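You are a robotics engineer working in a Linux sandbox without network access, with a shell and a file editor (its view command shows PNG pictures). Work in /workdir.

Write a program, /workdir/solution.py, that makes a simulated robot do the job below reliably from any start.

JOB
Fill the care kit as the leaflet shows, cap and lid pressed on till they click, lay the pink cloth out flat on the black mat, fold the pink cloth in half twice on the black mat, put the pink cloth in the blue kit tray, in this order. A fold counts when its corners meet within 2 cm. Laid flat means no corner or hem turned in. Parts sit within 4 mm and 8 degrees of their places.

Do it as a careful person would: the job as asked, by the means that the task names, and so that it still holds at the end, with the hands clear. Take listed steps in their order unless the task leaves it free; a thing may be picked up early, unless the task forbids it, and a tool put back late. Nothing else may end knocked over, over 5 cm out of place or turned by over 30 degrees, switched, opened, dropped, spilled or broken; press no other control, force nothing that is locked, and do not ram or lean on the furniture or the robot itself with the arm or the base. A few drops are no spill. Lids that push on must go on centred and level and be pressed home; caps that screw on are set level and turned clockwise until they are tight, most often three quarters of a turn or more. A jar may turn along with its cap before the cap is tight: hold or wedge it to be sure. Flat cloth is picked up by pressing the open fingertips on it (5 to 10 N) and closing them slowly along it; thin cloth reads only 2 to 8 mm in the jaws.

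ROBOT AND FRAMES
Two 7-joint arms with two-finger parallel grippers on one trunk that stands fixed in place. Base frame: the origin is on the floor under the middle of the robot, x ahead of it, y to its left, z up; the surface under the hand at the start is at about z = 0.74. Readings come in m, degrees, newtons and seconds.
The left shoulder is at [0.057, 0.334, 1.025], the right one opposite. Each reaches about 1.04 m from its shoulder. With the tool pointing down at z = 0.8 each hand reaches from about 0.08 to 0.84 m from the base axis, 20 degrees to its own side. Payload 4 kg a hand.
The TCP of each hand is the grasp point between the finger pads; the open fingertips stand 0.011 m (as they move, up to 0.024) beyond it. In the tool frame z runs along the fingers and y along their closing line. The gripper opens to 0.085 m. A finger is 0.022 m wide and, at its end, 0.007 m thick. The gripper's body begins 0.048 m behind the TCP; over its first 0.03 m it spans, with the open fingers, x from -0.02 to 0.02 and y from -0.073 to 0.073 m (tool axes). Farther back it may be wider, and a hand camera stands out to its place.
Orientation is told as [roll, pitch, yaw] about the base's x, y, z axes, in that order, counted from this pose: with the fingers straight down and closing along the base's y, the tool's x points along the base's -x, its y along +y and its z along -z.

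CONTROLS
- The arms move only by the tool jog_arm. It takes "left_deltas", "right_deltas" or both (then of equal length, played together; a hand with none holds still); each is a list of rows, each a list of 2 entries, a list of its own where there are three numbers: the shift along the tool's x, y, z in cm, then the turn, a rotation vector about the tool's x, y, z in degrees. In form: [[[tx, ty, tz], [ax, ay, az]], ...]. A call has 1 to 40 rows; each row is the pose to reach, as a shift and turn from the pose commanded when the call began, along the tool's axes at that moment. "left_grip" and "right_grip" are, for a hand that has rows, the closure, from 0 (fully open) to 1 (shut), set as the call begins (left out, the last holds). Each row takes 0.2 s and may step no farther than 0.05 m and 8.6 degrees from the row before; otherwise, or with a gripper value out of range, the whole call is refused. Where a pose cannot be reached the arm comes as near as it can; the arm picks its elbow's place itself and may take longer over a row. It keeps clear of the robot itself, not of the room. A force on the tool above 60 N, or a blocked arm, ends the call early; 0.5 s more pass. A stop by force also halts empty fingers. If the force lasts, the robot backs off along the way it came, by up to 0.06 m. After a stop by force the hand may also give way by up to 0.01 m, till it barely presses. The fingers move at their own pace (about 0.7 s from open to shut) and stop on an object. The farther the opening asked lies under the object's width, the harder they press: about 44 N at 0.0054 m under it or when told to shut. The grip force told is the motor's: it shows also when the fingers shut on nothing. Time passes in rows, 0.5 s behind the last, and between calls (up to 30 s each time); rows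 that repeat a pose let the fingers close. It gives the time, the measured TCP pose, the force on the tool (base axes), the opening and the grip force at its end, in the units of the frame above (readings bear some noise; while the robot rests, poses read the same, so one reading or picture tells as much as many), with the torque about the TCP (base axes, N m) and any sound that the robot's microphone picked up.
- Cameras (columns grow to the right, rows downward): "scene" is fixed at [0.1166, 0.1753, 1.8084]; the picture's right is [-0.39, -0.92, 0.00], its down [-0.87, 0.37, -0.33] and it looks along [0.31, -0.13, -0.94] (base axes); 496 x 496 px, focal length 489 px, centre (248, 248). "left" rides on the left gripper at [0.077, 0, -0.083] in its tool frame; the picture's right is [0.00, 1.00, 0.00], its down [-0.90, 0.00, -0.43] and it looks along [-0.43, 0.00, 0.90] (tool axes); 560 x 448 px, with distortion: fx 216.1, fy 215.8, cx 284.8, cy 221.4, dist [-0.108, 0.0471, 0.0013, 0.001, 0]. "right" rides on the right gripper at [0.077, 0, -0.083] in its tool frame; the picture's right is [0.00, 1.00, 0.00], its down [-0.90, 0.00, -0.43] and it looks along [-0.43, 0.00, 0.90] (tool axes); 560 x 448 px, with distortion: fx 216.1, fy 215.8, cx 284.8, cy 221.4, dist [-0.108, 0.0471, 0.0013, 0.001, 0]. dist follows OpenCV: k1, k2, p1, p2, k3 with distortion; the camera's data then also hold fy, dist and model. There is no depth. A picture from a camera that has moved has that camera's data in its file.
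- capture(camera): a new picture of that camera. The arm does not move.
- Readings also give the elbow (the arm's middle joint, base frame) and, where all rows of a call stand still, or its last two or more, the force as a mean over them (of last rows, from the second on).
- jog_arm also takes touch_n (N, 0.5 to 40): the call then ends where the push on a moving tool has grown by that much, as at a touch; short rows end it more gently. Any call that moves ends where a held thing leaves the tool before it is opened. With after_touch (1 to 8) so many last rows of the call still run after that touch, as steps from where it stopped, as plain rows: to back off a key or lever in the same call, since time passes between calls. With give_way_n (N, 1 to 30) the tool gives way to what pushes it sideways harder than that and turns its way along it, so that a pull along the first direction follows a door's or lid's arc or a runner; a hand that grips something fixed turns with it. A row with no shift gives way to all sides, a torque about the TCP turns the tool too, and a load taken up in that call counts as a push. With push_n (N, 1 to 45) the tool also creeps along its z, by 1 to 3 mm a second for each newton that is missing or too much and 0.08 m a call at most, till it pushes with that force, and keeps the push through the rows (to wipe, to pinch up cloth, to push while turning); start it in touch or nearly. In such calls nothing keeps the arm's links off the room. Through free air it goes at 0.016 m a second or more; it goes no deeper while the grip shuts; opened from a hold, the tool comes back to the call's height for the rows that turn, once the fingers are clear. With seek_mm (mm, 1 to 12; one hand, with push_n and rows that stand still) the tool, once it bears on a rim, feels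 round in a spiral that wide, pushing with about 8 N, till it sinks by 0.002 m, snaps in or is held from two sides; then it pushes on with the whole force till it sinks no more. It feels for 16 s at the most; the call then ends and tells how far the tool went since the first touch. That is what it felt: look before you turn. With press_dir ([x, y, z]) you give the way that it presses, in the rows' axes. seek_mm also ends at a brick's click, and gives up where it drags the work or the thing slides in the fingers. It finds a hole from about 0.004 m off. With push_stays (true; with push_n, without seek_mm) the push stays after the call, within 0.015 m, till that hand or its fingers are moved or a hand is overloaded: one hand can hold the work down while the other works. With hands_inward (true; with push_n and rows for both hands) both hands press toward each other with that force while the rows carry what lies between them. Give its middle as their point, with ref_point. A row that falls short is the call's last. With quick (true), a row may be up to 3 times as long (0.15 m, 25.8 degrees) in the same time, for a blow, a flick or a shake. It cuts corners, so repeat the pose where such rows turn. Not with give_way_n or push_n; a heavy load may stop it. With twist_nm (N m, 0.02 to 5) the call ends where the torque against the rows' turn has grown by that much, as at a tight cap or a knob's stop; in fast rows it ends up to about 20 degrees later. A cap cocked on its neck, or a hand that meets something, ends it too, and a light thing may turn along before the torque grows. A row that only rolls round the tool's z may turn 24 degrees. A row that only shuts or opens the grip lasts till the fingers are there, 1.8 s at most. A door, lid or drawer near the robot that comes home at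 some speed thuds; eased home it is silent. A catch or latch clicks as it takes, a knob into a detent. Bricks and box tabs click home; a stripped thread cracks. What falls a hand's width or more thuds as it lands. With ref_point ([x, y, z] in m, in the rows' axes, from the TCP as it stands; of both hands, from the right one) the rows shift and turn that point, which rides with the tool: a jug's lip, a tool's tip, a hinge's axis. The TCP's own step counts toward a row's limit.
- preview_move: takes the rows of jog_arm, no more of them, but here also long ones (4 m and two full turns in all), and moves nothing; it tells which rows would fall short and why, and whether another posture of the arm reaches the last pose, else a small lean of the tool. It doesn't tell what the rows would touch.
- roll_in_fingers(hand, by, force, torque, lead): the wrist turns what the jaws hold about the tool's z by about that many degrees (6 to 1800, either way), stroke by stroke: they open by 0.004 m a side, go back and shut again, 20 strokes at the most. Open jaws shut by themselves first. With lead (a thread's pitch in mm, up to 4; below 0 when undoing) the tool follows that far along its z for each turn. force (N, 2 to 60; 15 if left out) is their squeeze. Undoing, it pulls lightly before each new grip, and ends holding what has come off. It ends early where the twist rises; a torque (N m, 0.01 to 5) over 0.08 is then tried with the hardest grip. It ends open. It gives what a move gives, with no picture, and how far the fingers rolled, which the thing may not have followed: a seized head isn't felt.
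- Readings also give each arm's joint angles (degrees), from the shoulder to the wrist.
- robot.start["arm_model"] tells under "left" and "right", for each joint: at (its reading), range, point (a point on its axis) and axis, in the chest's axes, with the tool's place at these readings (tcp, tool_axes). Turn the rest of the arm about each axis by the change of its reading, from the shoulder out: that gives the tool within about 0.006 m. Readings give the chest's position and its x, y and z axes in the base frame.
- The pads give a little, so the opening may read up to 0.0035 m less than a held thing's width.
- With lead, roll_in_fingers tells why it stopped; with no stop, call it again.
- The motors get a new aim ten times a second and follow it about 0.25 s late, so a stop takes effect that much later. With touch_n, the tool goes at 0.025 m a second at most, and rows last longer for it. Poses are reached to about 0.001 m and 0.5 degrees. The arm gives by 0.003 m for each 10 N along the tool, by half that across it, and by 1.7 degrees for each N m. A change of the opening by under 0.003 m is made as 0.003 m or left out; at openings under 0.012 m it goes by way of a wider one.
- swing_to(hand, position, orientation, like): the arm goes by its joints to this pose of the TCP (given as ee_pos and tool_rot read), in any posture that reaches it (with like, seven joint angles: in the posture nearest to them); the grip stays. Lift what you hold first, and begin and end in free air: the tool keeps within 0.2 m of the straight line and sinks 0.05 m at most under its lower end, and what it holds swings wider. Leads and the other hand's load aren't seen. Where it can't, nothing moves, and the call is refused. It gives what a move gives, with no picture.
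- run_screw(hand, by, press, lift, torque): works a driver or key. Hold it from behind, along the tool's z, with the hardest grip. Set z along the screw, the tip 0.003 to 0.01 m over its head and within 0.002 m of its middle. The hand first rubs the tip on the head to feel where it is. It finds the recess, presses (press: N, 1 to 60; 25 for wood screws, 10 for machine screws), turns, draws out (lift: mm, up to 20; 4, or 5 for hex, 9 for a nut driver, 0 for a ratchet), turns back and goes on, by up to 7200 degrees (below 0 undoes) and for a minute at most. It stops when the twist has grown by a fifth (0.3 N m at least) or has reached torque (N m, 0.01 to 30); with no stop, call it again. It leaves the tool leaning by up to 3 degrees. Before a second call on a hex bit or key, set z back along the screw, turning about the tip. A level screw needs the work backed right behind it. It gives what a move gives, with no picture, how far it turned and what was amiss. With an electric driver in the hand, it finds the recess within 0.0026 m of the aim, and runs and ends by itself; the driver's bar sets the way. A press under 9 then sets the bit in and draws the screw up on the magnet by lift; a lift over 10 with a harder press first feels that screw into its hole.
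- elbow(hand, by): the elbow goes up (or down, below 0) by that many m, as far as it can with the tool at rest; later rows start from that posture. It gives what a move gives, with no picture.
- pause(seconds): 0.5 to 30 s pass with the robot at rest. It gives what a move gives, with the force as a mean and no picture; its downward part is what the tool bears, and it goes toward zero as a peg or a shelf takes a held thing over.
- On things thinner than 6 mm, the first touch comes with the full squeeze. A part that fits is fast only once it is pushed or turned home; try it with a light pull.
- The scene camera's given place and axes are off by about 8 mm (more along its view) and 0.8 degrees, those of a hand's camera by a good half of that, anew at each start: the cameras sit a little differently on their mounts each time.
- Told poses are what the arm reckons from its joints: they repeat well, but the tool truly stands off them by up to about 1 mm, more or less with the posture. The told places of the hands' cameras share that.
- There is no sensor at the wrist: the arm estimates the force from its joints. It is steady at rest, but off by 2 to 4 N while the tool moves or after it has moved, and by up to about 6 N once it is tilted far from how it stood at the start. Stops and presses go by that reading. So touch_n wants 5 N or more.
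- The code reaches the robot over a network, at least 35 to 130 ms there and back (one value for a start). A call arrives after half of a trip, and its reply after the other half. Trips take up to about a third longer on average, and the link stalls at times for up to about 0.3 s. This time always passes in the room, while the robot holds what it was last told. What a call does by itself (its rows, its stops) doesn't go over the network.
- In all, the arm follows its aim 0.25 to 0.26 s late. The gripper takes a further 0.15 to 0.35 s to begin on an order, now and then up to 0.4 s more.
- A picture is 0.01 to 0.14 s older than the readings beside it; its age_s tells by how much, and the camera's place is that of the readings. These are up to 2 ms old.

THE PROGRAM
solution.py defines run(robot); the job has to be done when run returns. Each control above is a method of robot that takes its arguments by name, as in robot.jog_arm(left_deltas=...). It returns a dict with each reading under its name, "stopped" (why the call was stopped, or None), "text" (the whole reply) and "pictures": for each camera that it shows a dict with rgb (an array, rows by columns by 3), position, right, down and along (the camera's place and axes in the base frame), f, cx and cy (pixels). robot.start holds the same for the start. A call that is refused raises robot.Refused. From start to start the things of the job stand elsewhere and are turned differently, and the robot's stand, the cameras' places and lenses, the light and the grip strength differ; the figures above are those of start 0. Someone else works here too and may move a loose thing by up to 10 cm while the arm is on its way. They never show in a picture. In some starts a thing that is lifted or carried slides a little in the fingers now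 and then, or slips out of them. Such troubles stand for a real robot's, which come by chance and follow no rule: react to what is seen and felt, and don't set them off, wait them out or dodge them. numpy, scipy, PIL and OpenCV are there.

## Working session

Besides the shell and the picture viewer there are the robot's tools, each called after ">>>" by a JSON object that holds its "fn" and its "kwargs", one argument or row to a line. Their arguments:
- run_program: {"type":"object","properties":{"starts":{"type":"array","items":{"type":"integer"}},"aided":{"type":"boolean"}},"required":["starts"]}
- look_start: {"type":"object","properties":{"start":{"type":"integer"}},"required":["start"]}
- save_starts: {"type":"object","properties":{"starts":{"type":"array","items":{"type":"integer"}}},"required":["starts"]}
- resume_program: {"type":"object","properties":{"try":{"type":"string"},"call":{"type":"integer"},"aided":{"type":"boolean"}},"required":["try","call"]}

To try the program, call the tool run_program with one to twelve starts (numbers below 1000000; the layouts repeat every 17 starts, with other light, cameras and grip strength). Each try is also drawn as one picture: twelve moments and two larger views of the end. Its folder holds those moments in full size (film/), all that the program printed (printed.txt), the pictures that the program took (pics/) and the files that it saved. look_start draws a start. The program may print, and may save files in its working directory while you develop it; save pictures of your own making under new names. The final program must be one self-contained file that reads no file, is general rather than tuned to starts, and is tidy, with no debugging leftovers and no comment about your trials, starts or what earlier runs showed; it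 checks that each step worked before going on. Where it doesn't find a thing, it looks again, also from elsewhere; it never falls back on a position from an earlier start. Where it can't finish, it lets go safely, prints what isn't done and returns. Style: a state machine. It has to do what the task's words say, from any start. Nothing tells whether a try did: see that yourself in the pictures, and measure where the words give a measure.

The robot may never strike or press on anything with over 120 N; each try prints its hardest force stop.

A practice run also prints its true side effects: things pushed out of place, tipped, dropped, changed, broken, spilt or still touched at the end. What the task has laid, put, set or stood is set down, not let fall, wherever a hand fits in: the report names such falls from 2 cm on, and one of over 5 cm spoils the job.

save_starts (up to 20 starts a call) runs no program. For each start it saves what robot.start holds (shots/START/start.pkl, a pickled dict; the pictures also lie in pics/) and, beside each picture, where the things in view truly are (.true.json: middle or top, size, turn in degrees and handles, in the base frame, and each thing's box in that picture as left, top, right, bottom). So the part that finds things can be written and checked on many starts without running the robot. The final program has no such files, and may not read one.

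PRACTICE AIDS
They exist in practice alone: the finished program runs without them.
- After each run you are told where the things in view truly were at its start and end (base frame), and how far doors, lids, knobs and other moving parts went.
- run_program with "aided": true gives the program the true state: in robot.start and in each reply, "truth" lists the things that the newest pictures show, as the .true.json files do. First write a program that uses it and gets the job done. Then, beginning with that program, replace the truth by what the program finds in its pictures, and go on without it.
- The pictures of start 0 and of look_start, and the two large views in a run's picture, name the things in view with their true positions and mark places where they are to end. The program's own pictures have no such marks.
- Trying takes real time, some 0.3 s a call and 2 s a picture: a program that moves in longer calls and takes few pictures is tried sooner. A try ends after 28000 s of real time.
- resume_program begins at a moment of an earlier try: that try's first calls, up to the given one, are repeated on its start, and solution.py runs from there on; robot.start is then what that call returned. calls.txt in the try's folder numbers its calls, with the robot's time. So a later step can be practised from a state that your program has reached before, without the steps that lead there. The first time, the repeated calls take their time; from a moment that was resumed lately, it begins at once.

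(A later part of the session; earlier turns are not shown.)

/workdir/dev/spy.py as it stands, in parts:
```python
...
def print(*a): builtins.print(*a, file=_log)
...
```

>>> {"fn": "run_program", "kwargs": {
  "starts": [180,181,182,183,184,185,186,187,188,189,190,191]
}}

```text
start 180: the program ran to its end; ended at 971 s after 528 calls; force stops 0; side effects: none; picture: runs/098_start180/film.png
truly, at the start (base frame, m): blue mist bottle middle [0.547, -0.444, 0.784], turned 53.0 degrees; red dust blower middle [0.597, -0.54, 0.784], turned 103.0 degrees; silver polish tin middle [0.37, -0.381, 0.755], turned 77.0 degrees; brown dropper bottle middle [0.44, -0.344, 0.774], turned -90.0 degrees; green swab tube middle [0.519, -0.361, 0.773], turned 179.0 degrees; yellow port brush middle [0.394, -0.519, 0.77], turned -75.0 degrees; orange pump cap middle [0.426, -0.392, 0.754], turned 166.0 degrees; purple tin lid middle [0.459, -0.462, 0.745], turned 105.0 degrees; pink cloth middle [0.722, 0.238, 0.76], its own corners [[0.793, 0.149, 0.759], [0.749, 0.243, 0.742], [0.746, 0.331, 0.741], [0.647, 0.175, 0.741]], 27% lying open; black mat top [0.482, 0.13, 0.74], turned -90.0 degrees; kit case top [0.522, -0.21, 0.744], turned -90.0 degrees; blue kit tray middle [0.475, -0.21, 0.752], turned -90.0 degrees; care kit leaflet middle [0.782, -0.197, 0.873], turned -85.0 degrees; pocketed middle frame middle [0.497, -0.625, 0.756], turned -90.0 degrees; wide parts rest middle [0.497, -0.675, 0.746], turned -90.0 degrees; copper backed screen middle [0.497, -0.725, 0.754], turned -90.0 degrees
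truly, at the end (base frame, m): blue mist bottle middle [0.401, -0.141, 0.788], turned 95.0 degrees; red dust blower middle [0.396, -0.21, 0.788], turned 145.0 degrees; silver polish tin middle [0.396, -0.273, 0.759], turned 96.0 degrees; brown dropper bottle middle [0.355, -0.141, 0.778], turned 5.0 degrees; green swab tube middle [0.351, -0.201, 0.777], turned -163.0 degrees; yellow port brush middle [0.349, -0.266, 0.774], turned -33.0 degrees; orange pump cap middle [0.401, -0.141, 0.824], turned -145.0 degrees; purple tin lid middle [0.396, -0.273, 0.774], turned 163.0 degrees; pink cloth middle [0.48, 0.062, 0.746], its own corners [[0.418, 0.139, 0.741], [0.419, 0.139, 0.742], [0.423, 0.138, 0.743], [0.415, 0.119, 0.741]], 25% lying open; black mat top [0.482, 0.13, 0.74], turned -90.0 degrees; kit case top [0.522, -0.21, 0.744], turned -90.0 degrees; blue kit tray middle [0.475, -0.21, 0.752], turned -90.0 degrees; pocketed middle frame middle [0.497, -0.625, 0.756], turned -90.0 degrees; wide parts rest middle [0.497, -0.675, 0.746], turned -90.0 degrees
Interrupted: the fingers are empty
Gave up, as the tray is nowhere to be seen. Not done: put it in the tray

start 181: the program ran to its end; ended at 615 s after 313 calls; force stops 1, the hardest at 60 N; side effects: none; picture: runs/098_start181/film.png
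truly, at the start (base frame, m): blue mist bottle middle [0.368, -0.262, 0.784], turned -133.0 degrees; red dust blower middle [0.824, -0.315, 0.784], turned 137.0 degrees; silver polish tin middle [0.478, -0.391, 0.755], turned -115.0 degrees; brown dropper bottle middle [0.466, -0.25, 0.774], turned -156.0 degrees; green swab tube middle [0.539, -0.226, 0.773], turned 137.0 degrees; yellow port brush middle [0.374, -0.356, 0.77], turned 154.0 degrees; orange pump cap middle [0.637, -0.395, 0.754], turned 55.0 degrees; purple tin lid middle [0.616, -0.251, 0.745], turned -87.0 degrees; pink cloth middle [0.857, 0.332, 0.757], its own corners [[0.944, 0.227, 0.744], [0.908, 0.349, 0.743], [0.921, 0.439, 0.741], [0.73, 0.319, 0.741]], 37% lying open; black mat top [0.532, 0.28, 0.74], turned -90.0 degrees; kit case top [0.572, -0.06, 0.744], turned -90.0 degrees; blue kit tray middle [0.525, -0.06, 0.752], turned -90.0 degrees; pocketed middle frame middle [0.547, -0.475, 0.756], turned -90.0 degrees; care kit leaflet middle [0.862, 0.058, 0.873], turned -82.0 degrees; wide parts rest middle [0.547, -0.525, 0.746], turned -90.0 degrees
truly, at the end (base frame, m): blue mist bottle middle [0.451, 0.009, 0.788], turned -100.0 degrees; red dust blower middle [0.445, -0.058, 0.788], turned 160.0 degrees; silver polish tin middle [0.445, -0.121, 0.759], turned -109.0 degrees; brown dropper bottle middle [0.404, 0.011, 0.778], turned -132.0 degrees; green swab tube middle [0.398, -0.049, 0.777], turned 124.0 degrees; yellow port brush middle [0.397, -0.113, 0.774], turned 171.0 degrees; orange pump cap middle [0.451, 0.009, 0.824], turned 92.0 degrees; purple tin lid middle [0.445, -0.121, 0.774], turned -47.0 degrees; pink cloth middle [0.567, -0.072, 0.748], its own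 corners [[0.5, 0.003, 0.745], [0.501, 0.004, 0.746], [0.5, 0.001, 0.747], [0.502, -0.007, 0.745]], 26% lying open; black mat top [0.532, 0.28, 0.74], turned -90.0 degrees; kit case top [0.571, -0.06, 0.744], turned -91.0 degrees; pocketed middle frame middle [0.547, -0.475, 0.756], turned -90.0 degrees; wide parts rest middle [0.547, -0.525, 0.746], turned -90.0 degrees; copper backed screen middle [0.547, -0.575, 0.754], turned -90.0 degrees; black loudspeaker middle [0.505, -0.661, 0.756], turned -90.0 degrees; blue selfie camera middle [0.589, -0.661, 0.756], turned -90.0 degrees

start 182: the program ran to its end; ended at 584 s after 339 calls; force stops 0; side effects: none; picture: runs/098_start182/film.png
truly, at the start (base frame, m): blue mist bottle middle [0.566, -0.272, 0.784], turned -126.0 degrees; red dust blower middle [0.46, -0.328, 0.784], turned 35.0 degrees; silver polish tin middle [0.444, -0.408, 0.755], turned 92.0 degrees; brown dropper bottle middle [0.299, -0.151, 0.774], turned -7.0 degrees; green swab tube middle [0.317, -0.41, 0.773], turned -74.0 degrees; yellow port brush middle [0.734, -0.315, 0.77], turned -111.0 degrees; orange pump cap middle [0.662, -0.205, 0.754], turned -152.0 degrees; purple tin lid middle [0.599, -0.349, 0.745], turned -19.0 degrees; pink cloth middle [0.851, 0.3, 0.76], its own corners [[0.894, 0.207, 0.777], [0.865, 0.294, 0.741], [0.86, 0.417, 0.741], [0.784, 0.211, 0.741]], 31% lying open; black mat top [0.482, 0.23, 0.74], turned -90.0 degrees; kit case top [0.522, -0.11, 0.744], turned -90.0 degrees; blue kit tray middle [0.475, -0.11, 0.752], turned -90.0 degrees; pocketed middle frame middle [0.497, -0.525, 0.756], turned -90.0 degrees; care kit leaflet middle [0.809, -0.058, 0.873], turned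 -93.0 degrees; wide parts rest middle [0.497, -0.575, 0.746], turned -90.0 degrees; copper backed screen middle [0.497, -0.625, 0.754], turned -90.0 degrees
truly, at the end (base frame, m): blue mist bottle middle [0.4, -0.042, 0.788], turned -92.0 degrees; red dust blower middle [0.396, -0.11, 0.788], turned 67.0 degrees; silver polish tin middle [0.397, -0.173, 0.759], turned 98.0 degrees; brown dropper bottle middle [0.354, -0.041, 0.778], turned 10.0 degrees; green swab tube middle [0.351, -0.101, 0.777], turned -39.0 degrees; yellow port brush middle [0.349, -0.166, 0.774], turned -3.0 degrees; orange pump cap middle [0.4, -0.042, 0.824], turned -113.0 degrees; purple tin lid middle [0.397, -0.173, 0.774], turned 17.0 degrees; pink cloth middle [0.526, -0.113, 0.748], its own corners [[0.461, -0.043, 0.745], [0.451, -0.044, 0.745], [0.453, -0.044, 0.747], [0.465, -0.046, 0.745]], 27% lying open; black mat top [0.482, 0.23, 0.74], turned -90.0 degrees; kit case top [0.523, -0.109, 0.744], turned -90.0 degrees; pocketed middle frame middle [0.497, -0.525, 0.756], turned -90.0 degrees; wide parts rest middle [0.497, -0.575, 0.746], turned -90.0 degrees; copper backed screen middle [0.497, -0.625, 0.754], turned -90.0 degrees; blue kit tray middle [0.475, -0.109, 0.752], turned -90.0 degrees; black loudspeaker middle [0.455, -0.711, 0.756], turned -90.0 degrees

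start 183: the program ran to its end; ended at 154 s after 113 calls; force stops 0; side effects: none; picture: runs/098_start183/film.png
truly, at the start (base frame, m): blue mist bottle middle [0.414, -0.303, 0.784], turned -168.0 degrees; red dust blower middle [0.722, -0.327, 0.784], turned 10.0 degrees; silver polish tin middle [0.465, -0.237, 0.755], turned -38.0 degrees; brown dropper bottle middle [0.58, -0.281, 0.774], turned -66.0 degrees; green swab tube middle [0.382, -0.113, 0.773], turned -156.0 degrees; yellow port brush middle [0.647, -0.263, 0.77], turned -47.0 degrees; orange pump cap middle [0.575, -0.377, 0.754], turned -152.0 degrees; purple tin lid middle [0.489, -0.345, 0.745], turned 131.0 degrees; pink cloth middle [0.9, 0.337, 0.762], its own corners [[0.965, 0.258, 0.758], [0.909, 0.336, 0.74], [0.902, 0.441, 0.758], [0.836, 0.232, 0.741]], 30% lying open; black mat top [0.582, 0.28, 0.74], turned -90.0 degrees; kit case top [0.622, -0.06, 0.744], turned -90.0 degrees; blue kit tray middle [0.575, -0.06, 0.752], turned -90.0 degrees; pocketed middle frame middle [0.597, -0.475, 0.756], turned -90.0 degrees; wide parts rest middle [0.597, -0.525, 0.746], turned -90.0 degrees; copper backed screen middle [0.597, -0.575, 0.754], turned -90.0 degrees; care kit leaflet middle [0.873, -0.004, 0.873], turned -79.0 degrees
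truly, at the end (base frame, m): blue mist bottle middle [0.414, -0.303, 0.784], turned -168.0 degrees; red dust blower middle [0.722, -0.327, 0.784], turned 10.0 degrees; silver polish tin middle [0.465, -0.237, 0.755], turned -38.0 degrees; brown dropper bottle middle [0.58, -0.281, 0.774], turned -66.0 degrees; green swab tube middle [0.382, -0.113, 0.773], turned -156.0 degrees; yellow port brush middle [0.647, -0.263, 0.77], turned -47.0 degrees; orange pump cap middle [0.575, -0.377, 0.754], turned -152.0 degrees; purple tin lid middle [0.489, -0.345, 0.745], turned 131.0 degrees; pink cloth middle [0.9, 0.337, 0.762], its own corners [[0.965, 0.258, 0.758], [0.909, 0.336, 0.74], [0.902, 0.441, 0.758], [0.836, 0.232, 0.741]], 30% lying open; black mat top [0.582, 0.28, 0.74], turned -90.0 degrees; kit case top [0.622, -0.06, 0.744], turned -90.0 degrees; pocketed middle frame middle [0.597, -0.475, 0.756], turned -90.0 degrees; wide parts rest middle [0.597, -0.525, 0.746], turned -90.0 degrees; copper backed screen middle [0.597, -0.575, 0.754], turned -90.0 degrees; black loudspeaker middle [0.555, -0.661, 0.756], turned -90.0 degrees; round vibration motor middle [0.597, -0.661, 0.755], turned -90.0 degrees
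Gave up, as it took too many tries to put the tin in its place. Not done: put the tin in its place; put the blower in its place; put the mist in its place; put the lid in its place; put the cap in its place; put the brush in its place; put the swab in its place; put the dropper in its place; lay the cloth flat; fold it in half; fold it in half again; put it in the tray

start 184: the program ran to its end; ended at 774 s after 429 calls; force stops 0; side effects: none; picture: runs/098_start184/film.png
truly, at the start (base frame, m): blue mist bottle middle [0.682, -0.325, 0.784], turned 4.0 degrees; red dust blower middle [0.571, -0.319, 0.784], turned 42.0 degrees; silver polish tin middle [0.614, -0.424, 0.755], turned -5.0 degrees; brown dropper bottle middle [0.572, -0.49, 0.774], turned 89.0 degrees; green swab tube middle [0.541, -0.399, 0.773], turned 40.0 degrees; yellow port brush middle [0.475, -0.515, 0.77], turned 105.0 degrees; orange pump cap middle [0.438, -0.439, 0.754], turned 153.0 degrees; purple tin lid middle [0.426, -0.372, 0.745], turned 134.0 degrees; pink cloth middle [0.916, 0.277, 0.759], its own corners [[0.993, 0.191, 0.764], [0.948, 0.277, 0.741], [0.926, 0.433, 0.762], [0.872, 0.24, 0.741]], 34% lying open; black mat top [0.582, 0.18, 0.74], turned -90.0 degrees; kit case top [0.622, -0.16, 0.744], turned -90.0 degrees; pocketed middle frame middle [0.597, -0.575, 0.756], turned -90.0 degrees; blue kit tray middle [0.575, -0.16, 0.752], turned -90.0 degrees; wide parts rest middle [0.597, -0.625, 0.746], turned -90.0 degrees; copper backed screen middle [0.597, -0.675, 0.754], turned -90.0 degrees
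truly, at the end (base frame, m): blue mist bottle middle [0.501, -0.091, 0.788], turned 33.0 degrees; red dust blower middle [0.496, -0.159, 0.788], turned 82.0 degrees; silver polish tin middle [0.496, -0.223, 0.759], turned -12.0 degrees; brown dropper bottle middle [0.453, -0.092, 0.778], turned 138.0 degrees; green swab tube middle [0.45, -0.151, 0.777], turned 62.0 degrees; yellow port brush middle [0.448, -0.215, 0.774], turned 146.0 degrees; orange pump cap middle [0.501, -0.091, 0.824], turned -169.0 degrees; purple tin lid middle [0.496, -0.223, 0.774], turned -165.0 degrees; pink cloth middle [0.623, -0.163, 0.747], its own corners [[0.552, -0.099, 0.745], [0.555, -0.094, 0.747], [0.55, -0.091, 0.746], [0.554, -0.093, 0.745]], 27% lying open; black mat top [0.582, 0.18, 0.74], turned -90.0 degrees; kit case top [0.622, -0.159, 0.744], turned -90.0 degrees; pocketed middle frame middle [0.597, -0.575, 0.756], turned -90.0 degrees; blue kit tray middle [0.575, -0.159, 0.752], turned -90.0 degrees; wide parts rest middle [0.597, -0.625, 0.746], turned -90.0 degrees; copper backed screen middle [0.597, -0.675, 0.754], turned -90.0 degrees
Interrupted: the fingers are empty

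start 185: the program ran to its end; ended at 899 s after 465 calls; force stops 0; side effects: none; picture: runs/098_start185/film.png
truly, at the start (base frame, m): blue mist bottle middle [0.567, -0.511, 0.784], turned 21.0 degrees; red dust blower middle [0.749, -0.408, 0.784], turned 55.0 degrees; silver polish tin middle [0.517, -0.391, 0.755], turned 47.0 degrees; brown dropper bottle middle [0.45, -0.441, 0.774], turned 30.0 degrees; green swab tube middle [0.416, -0.379, 0.773], turned -53.0 degrees; yellow port brush middle [0.63, -0.511, 0.77], turned -146.0 degrees; orange pump cap middle [0.615, -0.423, 0.754], turned 147.0 degrees; purple tin lid middle [0.449, -0.508, 0.745], turned -88.0 degrees; pink cloth middle [0.945, 0.246, 0.761], its own corners [[0.934, 0.134, 0.747], [0.957, 0.247, 0.74], [0.996, 0.334, 0.749], [0.838, 0.192, 0.741]], 31% lying open; black mat top [0.582, 0.13, 0.74], turned -90.0 degrees; kit case top [0.622, -0.21, 0.744], turned -90.0 degrees; blue kit tray middle [0.575, -0.21, 0.752], turned -90.0 degrees; pocketed middle frame middle [0.597, -0.625, 0.756], turned -90.0 degrees; wide parts rest middle [0.597, -0.675, 0.746], turned -90.0 degrees; copper backed screen middle [0.597, -0.725, 0.754], turned -90.0 degrees
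truly, at the end (base frame, m): blue mist bottle middle [0.502, -0.141, 0.788], turned 65.0 degrees; red dust blower middle [0.497, -0.209, 0.788], turned 117.0 degrees; silver polish tin middle [0.497, -0.273, 0.759], turned 53.0 degrees; brown dropper bottle middle [0.456, -0.141, 0.778], turned 72.0 degrees; green swab tube middle [0.45, -0.202, 0.777], turned -27.0 degrees; yellow port brush middle [0.449, -0.265, 0.774], turned -119.0 degrees; orange pump cap middle [0.502, -0.141, 0.824], turned -179.0 degrees; purple tin lid middle [0.497, -0.273, 0.774], turned -4.0 degrees; pink cloth middle [0.622, -0.213, 0.747], its own corners [[0.555, -0.147, 0.745], [0.552, -0.146, 0.752], [0.546, -0.143, 0.746], [0.554, -0.142, 0.746]], 27% lying open; black mat top [0.582, 0.13, 0.74], turned -90.0 degrees; kit case top [0.623, -0.21, 0.744], turned -90.0 degrees; blue kit tray middle [0.575, -0.21, 0.752], turned -90.0 degrees; pocketed middle frame middle [0.597, -0.625, 0.756], turned -90.0 degrees

start 186: the program ran to its end; ended at 967 s after 508 calls; force stops 0; side effects: none; picture: runs/098_start186/film.png
truly, at the start (base frame, m): blue mist bottle middle [0.272, -0.573, 0.784], turned 11.0 degrees; red dust blower middle [0.515, -0.448, 0.784], turned 177.0 degrees; silver polish tin middle [0.275, -0.458, 0.755], turned -63.0 degrees; brown dropper bottle middle [0.399, -0.407, 0.774], turned 155.0 degrees; green swab tube middle [0.582, -0.399, 0.773], turned -68.0 degrees; yellow port brush middle [0.44, -0.506, 0.77], turned -65.0 degrees; orange pump cap middle [0.391, -0.458, 0.754], turned -70.0 degrees; purple tin lid middle [0.362, -0.528, 0.745], turned 7.0 degrees; pink cloth middle [0.716, 0.1, 0.761], its own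 corners [[0.788, 0.025, 0.748], [0.738, 0.111, 0.743], [0.696, 0.21, 0.741], [0.672, 0.021, 0.742]], 29% lying open; black mat top [0.432, 0.08, 0.74], turned -90.0 degrees; kit case top [0.472, -0.26, 0.744], turned -90.0 degrees; pocketed middle frame middle [0.447, -0.675, 0.756], turned -90.0 degrees; wide parts rest middle [0.447, -0.725, 0.746], turned -90.0 degrees; blue kit tray middle [0.425, -0.26, 0.752], turned -90.0 degrees; copper backed screen middle [0.447, -0.775, 0.754], turned -90.0 degrees; care kit leaflet middle [0.731, -0.249, 0.873], turned -84.0 degrees
truly, at the end (base frame, m): blue mist bottle middle [0.35, -0.191, 0.788], turned 97.0 degrees; red dust blower middle [0.346, -0.26, 0.788], turned -125.0 degrees; silver polish tin middle [0.346, -0.323, 0.759], turned -31.0 degrees; brown dropper bottle middle [0.304, -0.191, 0.778], turned -163.0 degrees; green swab tube middle [0.3, -0.251, 0.777], turned 77.0 degrees; yellow port brush middle [0.298, -0.316, 0.774], turned -27.0 degrees; orange pump cap middle [0.35, -0.191, 0.824], turned 7.0 degrees; purple tin lid middle [0.346, -0.323, 0.774], turned -8.0 degrees; pink cloth middle [0.473, -0.268, 0.749], its own corners [[0.4, -0.198, 0.746], [0.405, -0.196, 0.746], [0.406, -0.201, 0.747], [0.409, -0.204, 0.745]], 26% lying open; black mat top [0.432, 0.08, 0.74], turned -90.0 degrees; kit case top [0.472, -0.26, 0.744], turned -90.0 degrees; blue kit tray middle [0.425, -0.26, 0.752], turned -90.0 degrees; pocketed middle frame middle [0.447, -0.675, 0.756], turned -90.0 degrees; care kit leaflet middle [0.731, -0.249, 0.873], turned -84.0 degrees; wide parts rest middle [0.447, -0.725, 0.746], turned -90.0 degrees

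start 187: the program ran to its end; ended at 1236 s after 660 calls; force stops 0; side effects: none; picture: runs/098_start187/film.png
truly, at the start (base frame, m): blue mist bottle middle [0.601, -0.232, 0.784], turned 94.0 degrees; red dust blower middle [0.495, -0.209, 0.784], turned -121.0 degrees; silver polish tin middle [0.441, -0.307, 0.755], turned -40.0 degrees; brown dropper bottle middle [0.391, -0.384, 0.774], turned 151.0 degrees; green swab tube middle [0.347, -0.295, 0.773], turned 128.0 degrees; yellow port brush middle [0.363, -0.202, 0.77], turned -70.0 degrees; orange pump cap middle [0.425, -0.206, 0.754], turned 145.0 degrees; purple tin lid middle [0.556, -0.295, 0.745], turned -92.0 degrees; pink cloth middle [0.764, 0.414, 0.763], its own corners [[0.812, 0.325, 0.758], [0.776, 0.428, 0.74], [0.773, 0.481, 0.758], [0.72, 0.356, 0.741]], 22% lying open; black mat top [0.482, 0.28, 0.74], turned -90.0 degrees; kit case top [0.522, -0.06, 0.744], turned -90.0 degrees; blue kit tray middle [0.475, -0.06, 0.752], turned -90.0 degrees; care kit leaflet middle [0.767, 0.064, 0.873], turned -81.0 degrees; pocketed middle frame middle [0.497, -0.475, 0.756], turned -90.0 degrees
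truly, at the end (base frame, m): blue mist bottle middle [0.4, 0.009, 0.788], turned 129.0 degrees; red dust blower middle [0.396, -0.06, 0.788], turned -98.0 degrees; silver polish tin middle [0.397, -0.123, 0.759], turned -31.0 degrees; brown dropper bottle middle [0.355, 0.009, 0.778], turned -160.0 degrees; green swab tube middle [0.35, -0.052, 0.777], turned 125.0 degrees; yellow port brush middle [0.347, -0.116, 0.774], turned -117.0 degrees; orange pump cap middle [0.4, 0.009, 0.824], turned 170.0 degrees; purple tin lid middle [0.397, -0.123, 0.774], turned -57.0 degrees; pink cloth middle [0.524, -0.064, 0.747], its own corners [[0.453, 0.005, 0.745], [0.454, 0.007, 0.747], [0.46, 0.002, 0.749], [0.453, -0.002, 0.745]], 26% lying open; black mat top [0.482, 0.28, 0.74], turned -90.0 degrees; kit case top [0.522, -0.06, 0.744], turned -90.0 degrees; pocketed middle frame middle [0.497, -0.475, 0.756], turned -90.0 degrees; wide parts rest middle [0.497, -0.525, 0.746], turned -90.0 degrees; copper backed screen middle [0.497, -0.575, 0.754], turned -90.0 degrees; black loudspeaker middle [0.455, -0.661, 0.756], turned -90.0 degrees; blue selfie camera middle [0.539, -0.661, 0.756], turned -90.0 degrees

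start 188: the program ran to its end; ended at 1244 s after 629 calls; force stops 0; side effects: none; picture: runs/098_start188/film.png
truly, at the start (base frame, m): blue mist bottle middle [0.64, -0.586, 0.784], turned -158.0 degrees; red dust blower middle [0.722, -0.47, 0.784], turned 14.0 degrees; silver polish tin middle [0.545, -0.452, 0.755], turned -79.0 degrees; brown dropper bottle middle [0.488, -0.604, 0.774], turned -97.0 degrees; green swab tube middle [0.77, -0.336, 0.773], turned 16.0 degrees; yellow port brush middle [0.413, -0.551, 0.77], turned 40.0 degrees; orange pump cap middle [0.761, -0.394, 0.754], turned -22.0 degrees; purple tin lid middle [0.464, -0.476, 0.745], turned 54.0 degrees; pink cloth middle [0.831, 0.167, 0.76], its own corners [[0.852, 0.05, 0.764], [0.859, 0.173, 0.743], [0.851, 0.292, 0.741], [0.747, 0.095, 0.741]], 32% lying open; black mat top [0.582, 0.08, 0.74], turned -90.0 degrees; kit case top [0.622, -0.26, 0.744], turned -90.0 degrees; blue kit tray middle [0.575, -0.26, 0.752], turned -90.0 degrees; pocketed middle frame middle [0.597, -0.675, 0.756], turned -90.0 degrees; wide parts rest middle [0.597, -0.725, 0.746], turned -90.0 degrees; copper backed screen middle [0.597, -0.775, 0.754], turned -90.0 degrees
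truly, at the end (base frame, m): blue mist bottle middle [0.5, -0.192, 0.788], turned 163.0 degrees; red dust blower middle [0.496, -0.26, 0.788], turned 65.0 degrees; silver polish tin middle [0.497, -0.324, 0.759], turned -64.0 degrees; brown dropper bottle middle [0.455, -0.192, 0.778], turned -48.0 degrees; green swab tube middle [0.45, -0.252, 0.777], turned 144.0 degrees; yellow port brush middle [0.448, -0.316, 0.774], turned 74.0 degrees; orange pump cap middle [0.5, -0.192, 0.824], turned 120.0 degrees; purple tin lid middle [0.497, -0.324, 0.774], turned 34.0 degrees; pink cloth middle [0.638, -0.265, 0.748], its own corners [[0.575, -0.195, 0.745], [0.589, -0.191, 0.748], [0.58, -0.182, 0.746], [0.58, -0.182, 0.745]], 26% lying open; black mat top [0.582, 0.08, 0.74], turned -90.0 degrees; kit case top [0.622, -0.26, 0.744], turned -90.0 degrees; blue kit tray middle [0.575, -0.26, 0.752], turned -90.0 degrees

start 189: the program ran to its end; ended at 762 s after 414 calls; force stops 0; side effects: none; picture: runs/098_start189/film.png
truly, at the start (base frame, m): blue mist bottle middle [0.28, -0.267, 0.784], turned -163.0 degrees; red dust blower middle [0.71, -0.289, 0.784], turned 144.0 degrees; silver polish tin middle [0.548, -0.338, 0.755], turned -1.0 degrees; brown dropper bottle middle [0.396, -0.37, 0.774], turned 179.0 degrees; green swab tube middle [0.798, -0.334, 0.773], turned 42.0 degrees; yellow port brush middle [0.572, -0.26, 0.77], turned -81.0 degrees; orange pump cap middle [0.325, -0.25, 0.754], turned 180.0 degrees; purple tin lid middle [0.44, -0.256, 0.745], turned -171.0 degrees; pink cloth middle [0.828, 0.313, 0.758], its own corners [[0.852, 0.198, 0.759], [0.85, 0.307, 0.741], [0.872, 0.452, 0.741], [0.739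, 0.273, 0.741]], 33% lying open; black mat top [0.482, 0.23, 0.74], turned -90.0 degrees; kit case top [0.522, -0.11, 0.744], turned -90.0 degrees; blue kit tray middle [0.475, -0.11, 0.752], turned -90.0 degrees; care kit leaflet middle [0.796, -0.019, 0.873], turned -93.0 degrees; pocketed middle frame middle [0.497, -0.525, 0.756], turned -90.0 degrees
truly, at the end (base frame, m): blue mist bottle middle [0.4, -0.042, 0.788], turned -140.0 degrees; red dust blower middle [0.396, -0.11, 0.788], turned -86.0 degrees; silver polish tin middle [0.397, -0.174, 0.759], turned 6.0 degrees; brown dropper bottle middle [0.355, -0.041, 0.778], turned -150.0 degrees; green swab tube middle [0.35, -0.101, 0.777], turned 51.0 degrees; yellow port brush middle [0.347, -0.166, 0.774], turned -90.0 degrees; orange pump cap middle [0.4, -0.042, 0.824], turned -148.0 degrees; purple tin lid middle [0.397, -0.174, 0.774], turned 174.0 degrees; pink cloth middle [0.522, -0.118, 0.747], its own corners [[0.449, -0.05, 0.745], [0.454, -0.045, 0.746], [0.453, -0.048, 0.746], [0.449, -0.056, 0.745]], 26% lying open; black mat top [0.482, 0.23, 0.74], turned -90.0 degrees; kit case top [0.522, -0.11, 0.744], turned -90.0 degrees; pocketed middle frame middle [0.497, -0.525, 0.756], turned -90.0 degrees; wide parts rest middle [0.497, -0.575, 0.746], turned -90.0 degrees; copper backed screen middle [0.497, -0.625, 0.754], turned -90.0 degrees; blue kit tray middle [0.475, -0.11, 0.752], turned -90.0 degrees; black loudspeaker middle [0.455, -0.711, 0.756], turned -90.0 degrees

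start 190: the program ran to its end; ended at 630 s after 337 calls; force stops 0; side effects: none; picture: runs/098_start190/film.png
truly, at the start (base frame, m): blue mist bottle middle [0.835, -0.209, 0.784], turned 68.0 degrees; red dust blower middle [0.511, -0.242, 0.784], turned 96.0 degrees; silver polish tin middle [0.466, -0.376, 0.755], turned 104.0 degrees; brown dropper bottle middle [0.673, -0.3, 0.774], turned -28.0 degrees; green swab tube middle [0.73, -0.399, 0.773], turned 77.0 degrees; yellow port brush middle [0.748, -0.28, 0.77], turned -160.0 degrees; orange pump cap middle [0.724, -0.223, 0.754], turned -98.0 degrees; purple tin lid middle [0.425, -0.245, 0.745], turned 171.0 degrees; pink cloth middle [0.874, 0.356, 0.759], its own corners [[0.921, 0.249, 0.772], [0.9, 0.357, 0.741], [0.894, 0.495, 0.741], [0.794, 0.322, 0.741]], 32% lying open; black mat top [0.582, 0.28, 0.74], turned -90.0 degrees; kit case top [0.622, -0.06, 0.744], turned -90.0 degrees; blue kit tray middle [0.575, -0.06, 0.752], turned -90.0 degrees; black loudspeaker middle [0.555, -0.661, 0.756], turned -90.0 degrees; copper backed screen middle [0.597, -0.575, 0.754], turned -90.0 degrees; wide parts rest middle [0.597, -0.525, 0.746], turned -90.0 degrees
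truly, at the end (base frame, m): blue mist bottle middle [0.5, 0.009, 0.788], turned 86.0 degrees; red dust blower middle [0.496, -0.06, 0.788], turned 127.0 degrees; silver polish tin middle [0.496, -0.123, 0.759], turned 137.0 degrees; brown dropper bottle middle [0.454, 0.008, 0.778], turned 10.0 degrees; green swab tube middle [0.45, -0.051, 0.777], turned 119.0 degrees; yellow port brush middle [0.449, -0.115, 0.774], turned -166.0 degrees; orange pump cap middle [0.5, 0.009, 0.824], turned -41.0 degrees; purple tin lid middle [0.496, -0.123, 0.774], turned -155.0 degrees; pink cloth middle [0.623, -0.058, 0.748], its own corners [[0.549, 0.014, 0.745], [0.569, -0.013, 0.747], [0.547, 0.004, 0.745], [0.549, -0.002, 0.745]], 26% lying open; black mat top [0.582, 0.28, 0.74], turned -90.0 degrees; kit case top [0.622, -0.06, 0.744], turned -90.0 degrees; pocketed middle frame middle [0.597, -0.475, 0.756], turned -90.0 degrees; wide parts rest middle [0.597, -0.525, 0.746], turned -90.0 degrees; copper backed screen middle [0.597, -0.575, 0.754], turned -90.0 degrees; black loudspeaker middle [0.555, -0.661, 0.756], turned -90.0 degrees
Interrupted: the hand fell short

start 191: the program ran to its end; ended at 935 s after 488 calls; force stops 0; side effects: none; picture: runs/098_start191/film.png
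truly, at the start (base frame, m): blue mist bottle middle [0.667, -0.325, 0.784], turned 26.0 degrees; red dust blower middle [0.36, -0.464, 0.784], turned -122.0 degrees; silver polish tin middle [0.509, -0.419, 0.755], turned -106.0 degrees; brown dropper bottle middle [0.722, -0.363, 0.774], turned 138.0 degrees; green swab tube middle [0.343, -0.313, 0.773], turned 98.0 degrees; yellow port brush middle [0.407, -0.317, 0.77], turned -125.0 degrees; orange pump cap middle [0.391, -0.373, 0.754], turned 13.0 degrees; purple tin lid middle [0.433, -0.427, 0.745], turned 180.0 degrees; pink cloth middle [0.724, 0.288, 0.76], its own corners [[0.809, 0.225, 0.753], [0.75, 0.307, 0.741], [0.715, 0.411, 0.741], [0.663, 0.206, 0.741]], 31% lying open; black mat top [0.432, 0.18, 0.74], turned -90.0 degrees; kit case top [0.472, -0.16, 0.744], turned -90.0 degrees; blue kit tray middle [0.425, -0.16, 0.752], turned -90.0 degrees; care kit leaflet middle [0.756, -0.023, 0.873], turned -92.0 degrees; pocketed middle frame middle [0.447, -0.575, 0.756], turned -90.0 degrees
truly, at the end (base frame, m): blue mist bottle middle [0.35, -0.092, 0.788], turned 125.0 degrees; red dust blower middle [0.346, -0.16, 0.788], turned -59.0 degrees; silver polish tin middle [0.346, -0.223, 0.759], turned -74.0 degrees; brown dropper bottle middle [0.305, -0.091, 0.778], turned 65.0 degrees; green swab tube middle [0.3, -0.151, 0.777], turned 111.0 degrees; yellow port brush middle [0.299, -0.215, 0.774], turned -121.0 degrees; orange pump cap middle [0.35, -0.092, 0.824], turned 10.0 degrees; purple tin lid middle [0.346, -0.223, 0.774], turned -124.0 degrees; pink cloth middle [0.484, -0.15, 0.749], its own corners [[0.406, -0.093, 0.745], [0.416, -0.083, 0.745], [0.418, -0.078, 0.745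], [0.403, -0.118, 0.745]], 26% lying open; black mat top [0.432, 0.18, 0.74], turned -90.0 degrees; kit case top [0.472, -0.16, 0.744], turned -90.0 degrees; pocketed middle frame middle [0.447, -0.575, 0.756], turned -90.0 degrees; wide parts rest middle [0.447, -0.625, 0.746], turned -90.0 degrees; blue kit tray middle [0.425, -0.16, 0.752], turned -90.0 degrees; copper backed screen middle [0.447, -0.675, 0.754], turned -90.0 degrees
```

```bash
cd /workdir; ls runs/098_start183/pics | head -40; cat runs/098_start183/printed.txt | tail -20; echo ----; tail -15 runs/098_start180/printed.txt; ls runs/098_start180/pics | tail -12; cat src/*.py | cmp - solution.py && echo same; grep -n "def find_tray" -A45 solution.py; grep -n "find_tray" solution.py
```

```text
000_left.json
000_left.png
000_right.json
000_right.png
000_scene.json
000_scene.png
007_right.json
007_right.png
010_right.json
010_right.png
012_right.json
012_right.png
015_right.json
015_right.png
017_right.json
017_right.png
020_right.json
020_right.png
022_right.json
022_right.png
025_right.json
025_right.png
027_right.json
027_right.png
029_right.json
029_right.png
032_right.json
032_right.png
034_right.json
034_right.png
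037_right.json
037_right.png
039_right.json
039_right.png
041_right.json
041_right.png
044_right.json
044_right.png
046_right.json
046_right.png
Gave up, as it took too many tries to put the tin in its place. Not done: put the tin in its place; put the blower in its place; put the mist in its place; put the lid in its place; put the cap in its place; put the brush in its place; put the swab in its place; put the dropper in its place; lay the cloth flat; fold it in half; fold it in half again; put it in the tray
----
Interrupted: the fingers are empty
Gave up, as the tray is nowhere to be seen. Not done: put it in the tray
560_right.json
560_right.png
568_left.json
568_left.png
571_right.json
571_right.png
573_right.json
573_right.png
575_right.json
575_right.png
578_right.json
578_right.png
same
975:    def find_tray(self):
976-        """Looks over the table from one spot after another till the tray shows."""
977-        for spot in (self.tray.origin if self.tray else (0.52, -0.2), (0.42, -0.05), (0.62, -0.3), (0.45, -0.4)):
978-            view = self.look_from('right', lookout('right', spot, 0.45, pitch=12))
979-            rough = spot_tray(view)
980-            if rough:
981-                self.tray, _, share = align(tray_outline(self.empty_pockets()), rough, [view])
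982-                if share > 0.35:
983-                    return view
984-        raise GiveUp('the tray is nowhere to be seen')
985-
986-    def calibrate(self):
987-        """Finds how the right camera sits on its hand, from views of the pockets from several sides."""
988-        self.count('calibrate', 3)
989-        views = [self.find_tray()]
990-        block = self.tray.world([-0.1, 0, 0])
991-        ahead = azimuth('right', block)
992-        for heading, height in ((0, 0.23), (90, 0.23), (0, 0.32), (-90, 0.23)):
993-            spot = block + 0.02 * towards(ahead + heading)
994-            views.append(self.look_from('right', lookout('right', spot, height, ahead + heading)))
995-        self.tray, mount, share = align(tray_outline(POCKETS), self.tray, views, self.hands.mounts['right'])
996-        if share < 0.75:
997-            return self.calibrate
998-        self.hands.mounts['right'] = mount
999-        return self.survey
1000-
1001-    def survey(self):
1002-        """Finds the parts that are still on the table."""
1003-        spots = ((-0.12, -0.1), (0.03, -0.12), (0.16, -0.14), (0.18, -0.33), (0.03, -0.33), (-0.12, -0.33))
1004-        self.views = [self.look_from('right', lookout('right', self.tray.origin + [x, y, 0], 0.36, pitch=16))
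1005-                      for x, y in spots]
1006-        feet = self.tray.origin + [0.08, -0.15, 0] + grid(0.36, 0.004)
1007-        feet = feet[(np.abs(self.tray.local(feet)[:, :2]) > TRAY_HALF + 0.005).any(1)]
1008-        self.loose = {}
1009-        for name, part in PARTS.items():
1010-            if name not in self.seated:
1011-                foot, likeness = part.spot(self.views, feet)
1012-                if likeness > 0.35:
1013-                    self.loose[name] = foot
1014-                    feet = feet[norm(feet - foot) > part.radius + 0.006]
1015-        return self.pick
1016-
1017-    # ---- filling the kit
1018-
1019-    def seat_of(self, name):
1020-        """Where the part's foot belongs."""
975:    def find_tray(self):
989:        views = [self.find_tray()]
1074:            self.find_tray()
1100:            self.find_tray()
1712:                self.kit.find_tray()
```

```bash
cd /workdir; sed -n 1017,1125p solution.py; sed -n 1700,1740p solution.py; grep -n "def spot_tray" -A32 solution.py
python3 - <<'E'
from PIL import Image
import glob
a=['runs/098_start180/pics/%d_right.png'%n for n in (571,573,575,578)]
b=sorted(glob.glob('runs/098_start183/pics/*_right.png'))
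print(len(b),[x[-13:-10] for x in b])
b=[b[1],b[6],b[7],b[12],b[-2],b[-1]]
im=Image.new('RGB',(560*3,448*3))
for i,f in enumerate(a[:3]+b):
    im.paste(Image.open(f).convert('RGB'),((i%3)*560,(i//3)*448))
im.save('/tmp/fail.png')
E
```

```text
    # ---- filling the kit

    def seat_of(self, name):
        """Where the part's foot belongs."""
        if name in CLOSURES:
            under, height = CLOSURES[name]
            return self.tray.world(self.seated[under]) + UP * height
        return at(self.tray.world(POCKETS[name]), TRAY_FLOOR)

    def standing(self, *but):
        feet = {**self.loose, **{name: self.tray.world(foot) for name, foot in self.seated.items()}}
        return [(PARTS[name], foot) for name, foot in feet.items() if name not in but]

    def setting_pose(self, name, pitch):
        under = CLOSURES.get(name, (name,))[0]
        return best_pose(PARTS[name], self.seat_of(name), pitch, 0.008, self.tray, self.standing(name, under))

    def picking_pose(self, name):
        """The hold that leaves most room, both where the part stands and where it goes."""
        best = (math.inf, None)
        for pitch in sorted(range(-36, 37, 4), key=abs):
            if abs(pitch) / 6 < best[0]:
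                cost, pose = best_pose(PARTS[name], self.loose[name], pitch, FINGER_ROOM, self.tray,
                                       self.standing(name), self.views)
                if pose:
                    cost += abs(pitch) / 6 + self.setting_pose(name, pitch)[0]
                    best = min(best, (cost, pose), key=lambda option: option[0])
        if best[1] is None:
            raise GiveUp(f'the {name} is out of reach')
        return best[1]

    def look_down_on(self, point, pose, hanging=0.025):
        """A view from straight above point, with the hand turned much as in pose and its load over all parts."""
        above = replace(pose, pitch=np.clip(pose.pitch, -8, 16)).holding(CAMERA_ON_TOOL, point)
        above = above.at_least(OVER_PARTS + hanging)
        if not reachable('right', above):
            heading = azimuth('right', point) if pose.pitch >= 0 else pose.heading
            above = lookout('right', point, 0.25 + hanging, heading)
        self.hands.move(right=[self.hands.pose['right'].at_least(OVER_PARTS + hanging), above])
        return self.hands.look('right')

    def measure(self, name, foot, pose, views=()):
        """The exact foot of the part if it stands at about the given one, else None."""
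        part = PARTS[name]
        view = self.look_down_on(foot, pose)
        foot = at(centre_of_rings(view, foot + UP * part.rim_height, part.rim_radius), foot[2])
        return foot if part.likeness([view, *views], np.array([foot + UP * part.height / 2]))[0] > 0.3 else None

    def grips(self, name):
        return -0.009 < self.hands.opening('right') - PARTS[name].width < 0.003

    def pick(self):
        if not self.missing():
            return None
        name = self.missing()[0]
        self.count(f'put the {name} in its place', 6)
        if name not in self.loose:  # it may have got there all the same
            self.find_tray()
            return self.check
        part, pose = PARTS[name], self.picking_pose(name)
        foot = self.measure(name, self.loose[name], pose)
        if foot is None:
            return self.survey
        pose = holding_pose(part, foot, pose.heading, pose.pitch)
        self.hands.move(right=pose.at_least(OVER_PARTS + 0.025), opening=part.width + FINGER_ROOM)
        if self.hands.feel('right', pose, 8):
            raise Interrupted('the fingers met something')
        self.hands.set_opening(part.width - 0.011, 'right')
        if not self.grips(name):
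            raise Interrupted('the fingers are empty')
        self.held = Held(name, pose, pose.point[2] - foot[2])
        del self.loose[name]
        return self.carry

    def carry(self):
        name, taken, hanging = self.held
        self.count(f'carry the {name}', 6)
        pose = self.setting_pose(name, taken.pitch)[1]
        if pose is None:
            return self.recover
        view = self.look_down_on(self.seat_of(name), pose, hanging)
        tray, _, share = align(tray_outline(self.empty_pockets()), self.tray, [view])
        if share < 0.35:
            self.find_tray()
            return self.carry
        self.tray = tray
        seat = self.seat_of(name)
        if name in CLOSURES:
            under = PARTS[CLOSURES[name][0]]
            rim = centre_of_rings(view, at(seat, TRAY_FLOOR + under.rim_height), under.rim_radius)
            entry = TRAY_FLOOR + under.height
        else:
            rim = centre_of_rings(view, at(seat, BLOCK_TOP), POCKETS[name][2])
            entry = BLOCK_TOP
        self.goal = holding_pose(PARTS[name], at(rim, seat[2]), pose.heading, taken.pitch)
        self.hands.move(right=[self.goal.at_least(OVER_PARTS + hanging), self.goal.shifted(UP * (entry - seat[2] + 0.02))])
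        if not self.grips(name):
            raise Interrupted(f'the {name} has slipped out')
        self.hands.feel('right', self.goal.shifted(-UP * 0.004))
        return self.press_on if name in CLOSURES else self.insert

    def short_of_goal(self):
        return self.hands.measured('right').point[2] - self.goal.point[2]

    def insert(self):
        if self.short_of_goal() > 0.003:
            self.hands.press('right', 12, 3, seek_mm=4)
        return self.let_go if self.short_of_goal() < 0.012 else self.recover

        """Draws the folded cloth by its last fold over the tray's rim, so that its layers never hang free."""
        self.count('put the cloth in the tray', 8)
        self.hands.move(left=REST['left'])
        near_right, far_right, *_ = self.shape.corners()
        along = unit(far_right - near_right)
        inward = np.cross(UP, along)
        fold = self.shape.hem(-inward, (near_right + far_right) / 2) + inward * 0.003 * min(self.misses, 2)
        entered = self.room.in_tray(fold, 0.028)
        if entered:
            hold = Hold(tips_at(at(fold, TABLE), bearing(along)), inward, SCOOP, level=TRAY_FLOOR)
        else:
            if self.room.on_table(self.shape.outline, 0).all():  # else the cloth hides the tray
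                self.kit.find_tray()
            hold = self.best_hold('right', fold, inward, SCOOP)
        if hold is None:
            self.folds = 0
            return self.inspect
        if self.approach({'right': hold}):
            self.scoop(hold)
            # A thin ridge is only the top layer, which would slide on the others.
            if self.holding('right', least=0.0026 if self.misses < 2 else 0.0012):
                tray = self.kit.tray
                heading = hold.pose.heading + wrap(tray.turn - bearing(along))
                way = [tray.world(COMPARTMENT + [0, y, z]) for y, z in WAY_INTO_TRAY[2 * entered:]]
                lifted = at(self.hands.pose['right'].tip - inward * 0.005, TABLE + 0.03)
                self.hands.move(right=[tips_at(point, heading) for point in [lifted, *way]], step=0.015)
            else:
                self.misses += 1
        self.let_go('right')
        return self.check_stowed

    def check_stowed(self):
        shape = self.look_at_cloth(TABLE + 0.008, self.mat.local(self.kit.tray.world(COMPARTMENT + [0, 0.05, 0]))[:2])
        if not self.room.in_tray(shape.outline, -0.012).all():  # an edge may lean on the tray's wall
            return self.stow
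        if shape.sides.max() > SIDE / 2 + 0.02:
            raise GiveUp('the cloth came out of its folds in the tray')
        return self.finish

    def finish(self):
        self.hands.move(left=REST['left'])
475:def spot_tray(view):
476-    """A rough place of the tray: a big blue square with the grey block beside it."""
477-    blue = spot_rectangle(view, 'tray', TRAY_RIM - 0.004, 0.02)
478-    if blue is None:
479-        return None
480-    middle, _, turn = blue
481-    places = [Place(at(middle, TABLE) - COMPARTMENT[0] * towards(a), wrap(a)) for a in turn + np.arange(4) * 90]
482-    block = [-0.1, 0, BLOCK_TOP - TABLE] + grid(0.04, 0.01) * [1, 2, 0]
483-    return max(places, key=lambda place: view.colour_at(place.world(block), 'grey').mean()
484-               - view.colour_at(place.world(block), 'dark').mean())
485-
486-
487-class Part:
488-    """A round part. profile lists (height, radius, colour up to the next entry), in mm from its foot."""
489-
490-    SLANTS = 36  # pictures of it are kept for this many slants of the line of sight
491-
492-    def __init__(self, profile, hold, rim):
493-        self.hold = hold / 1000  # the fingertips' height over the foot
494-        self.rim_height, self.rim_radius = np.array(rim) / 1000  # its outline from straight above
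495-        self.heights, self.radii = np.array([entry[:2] for entry in profile]).T / 1000
496-        self.bands = np.array([COLOURS.index(entry[2]) if entry[2] else -1 for entry in profile])
497-        self.height, self.radius = self.heights[-1], self.radii.max()
498-        self.width = 2 * np.interp(self.hold + np.arange(0, 0.03, 0.001), self.heights, self.radii, right=0).max()
499-        self.pixels, self.colours, self.weights = (
500-            np.array(column) for column in zip(*(self.draw(math.pi * k / self.SLANTS) for k in range(self.SLANTS + 1))))
501-
502-    def draw(self, slant):
503-        """The part seen from this slant: each pixel's place (sideways, up, toward the eye), colour and weight.
504-        Weights are positive on the part and negative around it."""
505-        tall, wide = math.hypot(self.height / 2, self.radius) + 0.007, self.radius + 0.007
506-        side, up, depth = np.meshgrid(np.arange(-wide, wide, 0.0025), np.arange(-tall, tall, 0.0025),
507-                                      np.arange(0.06, -0.06, -0.0005))
55 ['000', '007', '010', '012', '015', '017', '020', '022', '025', '027', '029', '032', '034', '037', '039', '041', '044', '046', '048', '051', '054', '056', '058', '061', '063', '065', '068', '071', '073', '075', '078', '080', '082', '085', '087', '090', '092', '094', '097', '099', '101', '104', '106', '108', '110', '113', '115', '117', '120', '122', '124', '126', '129', '131', '133']
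```

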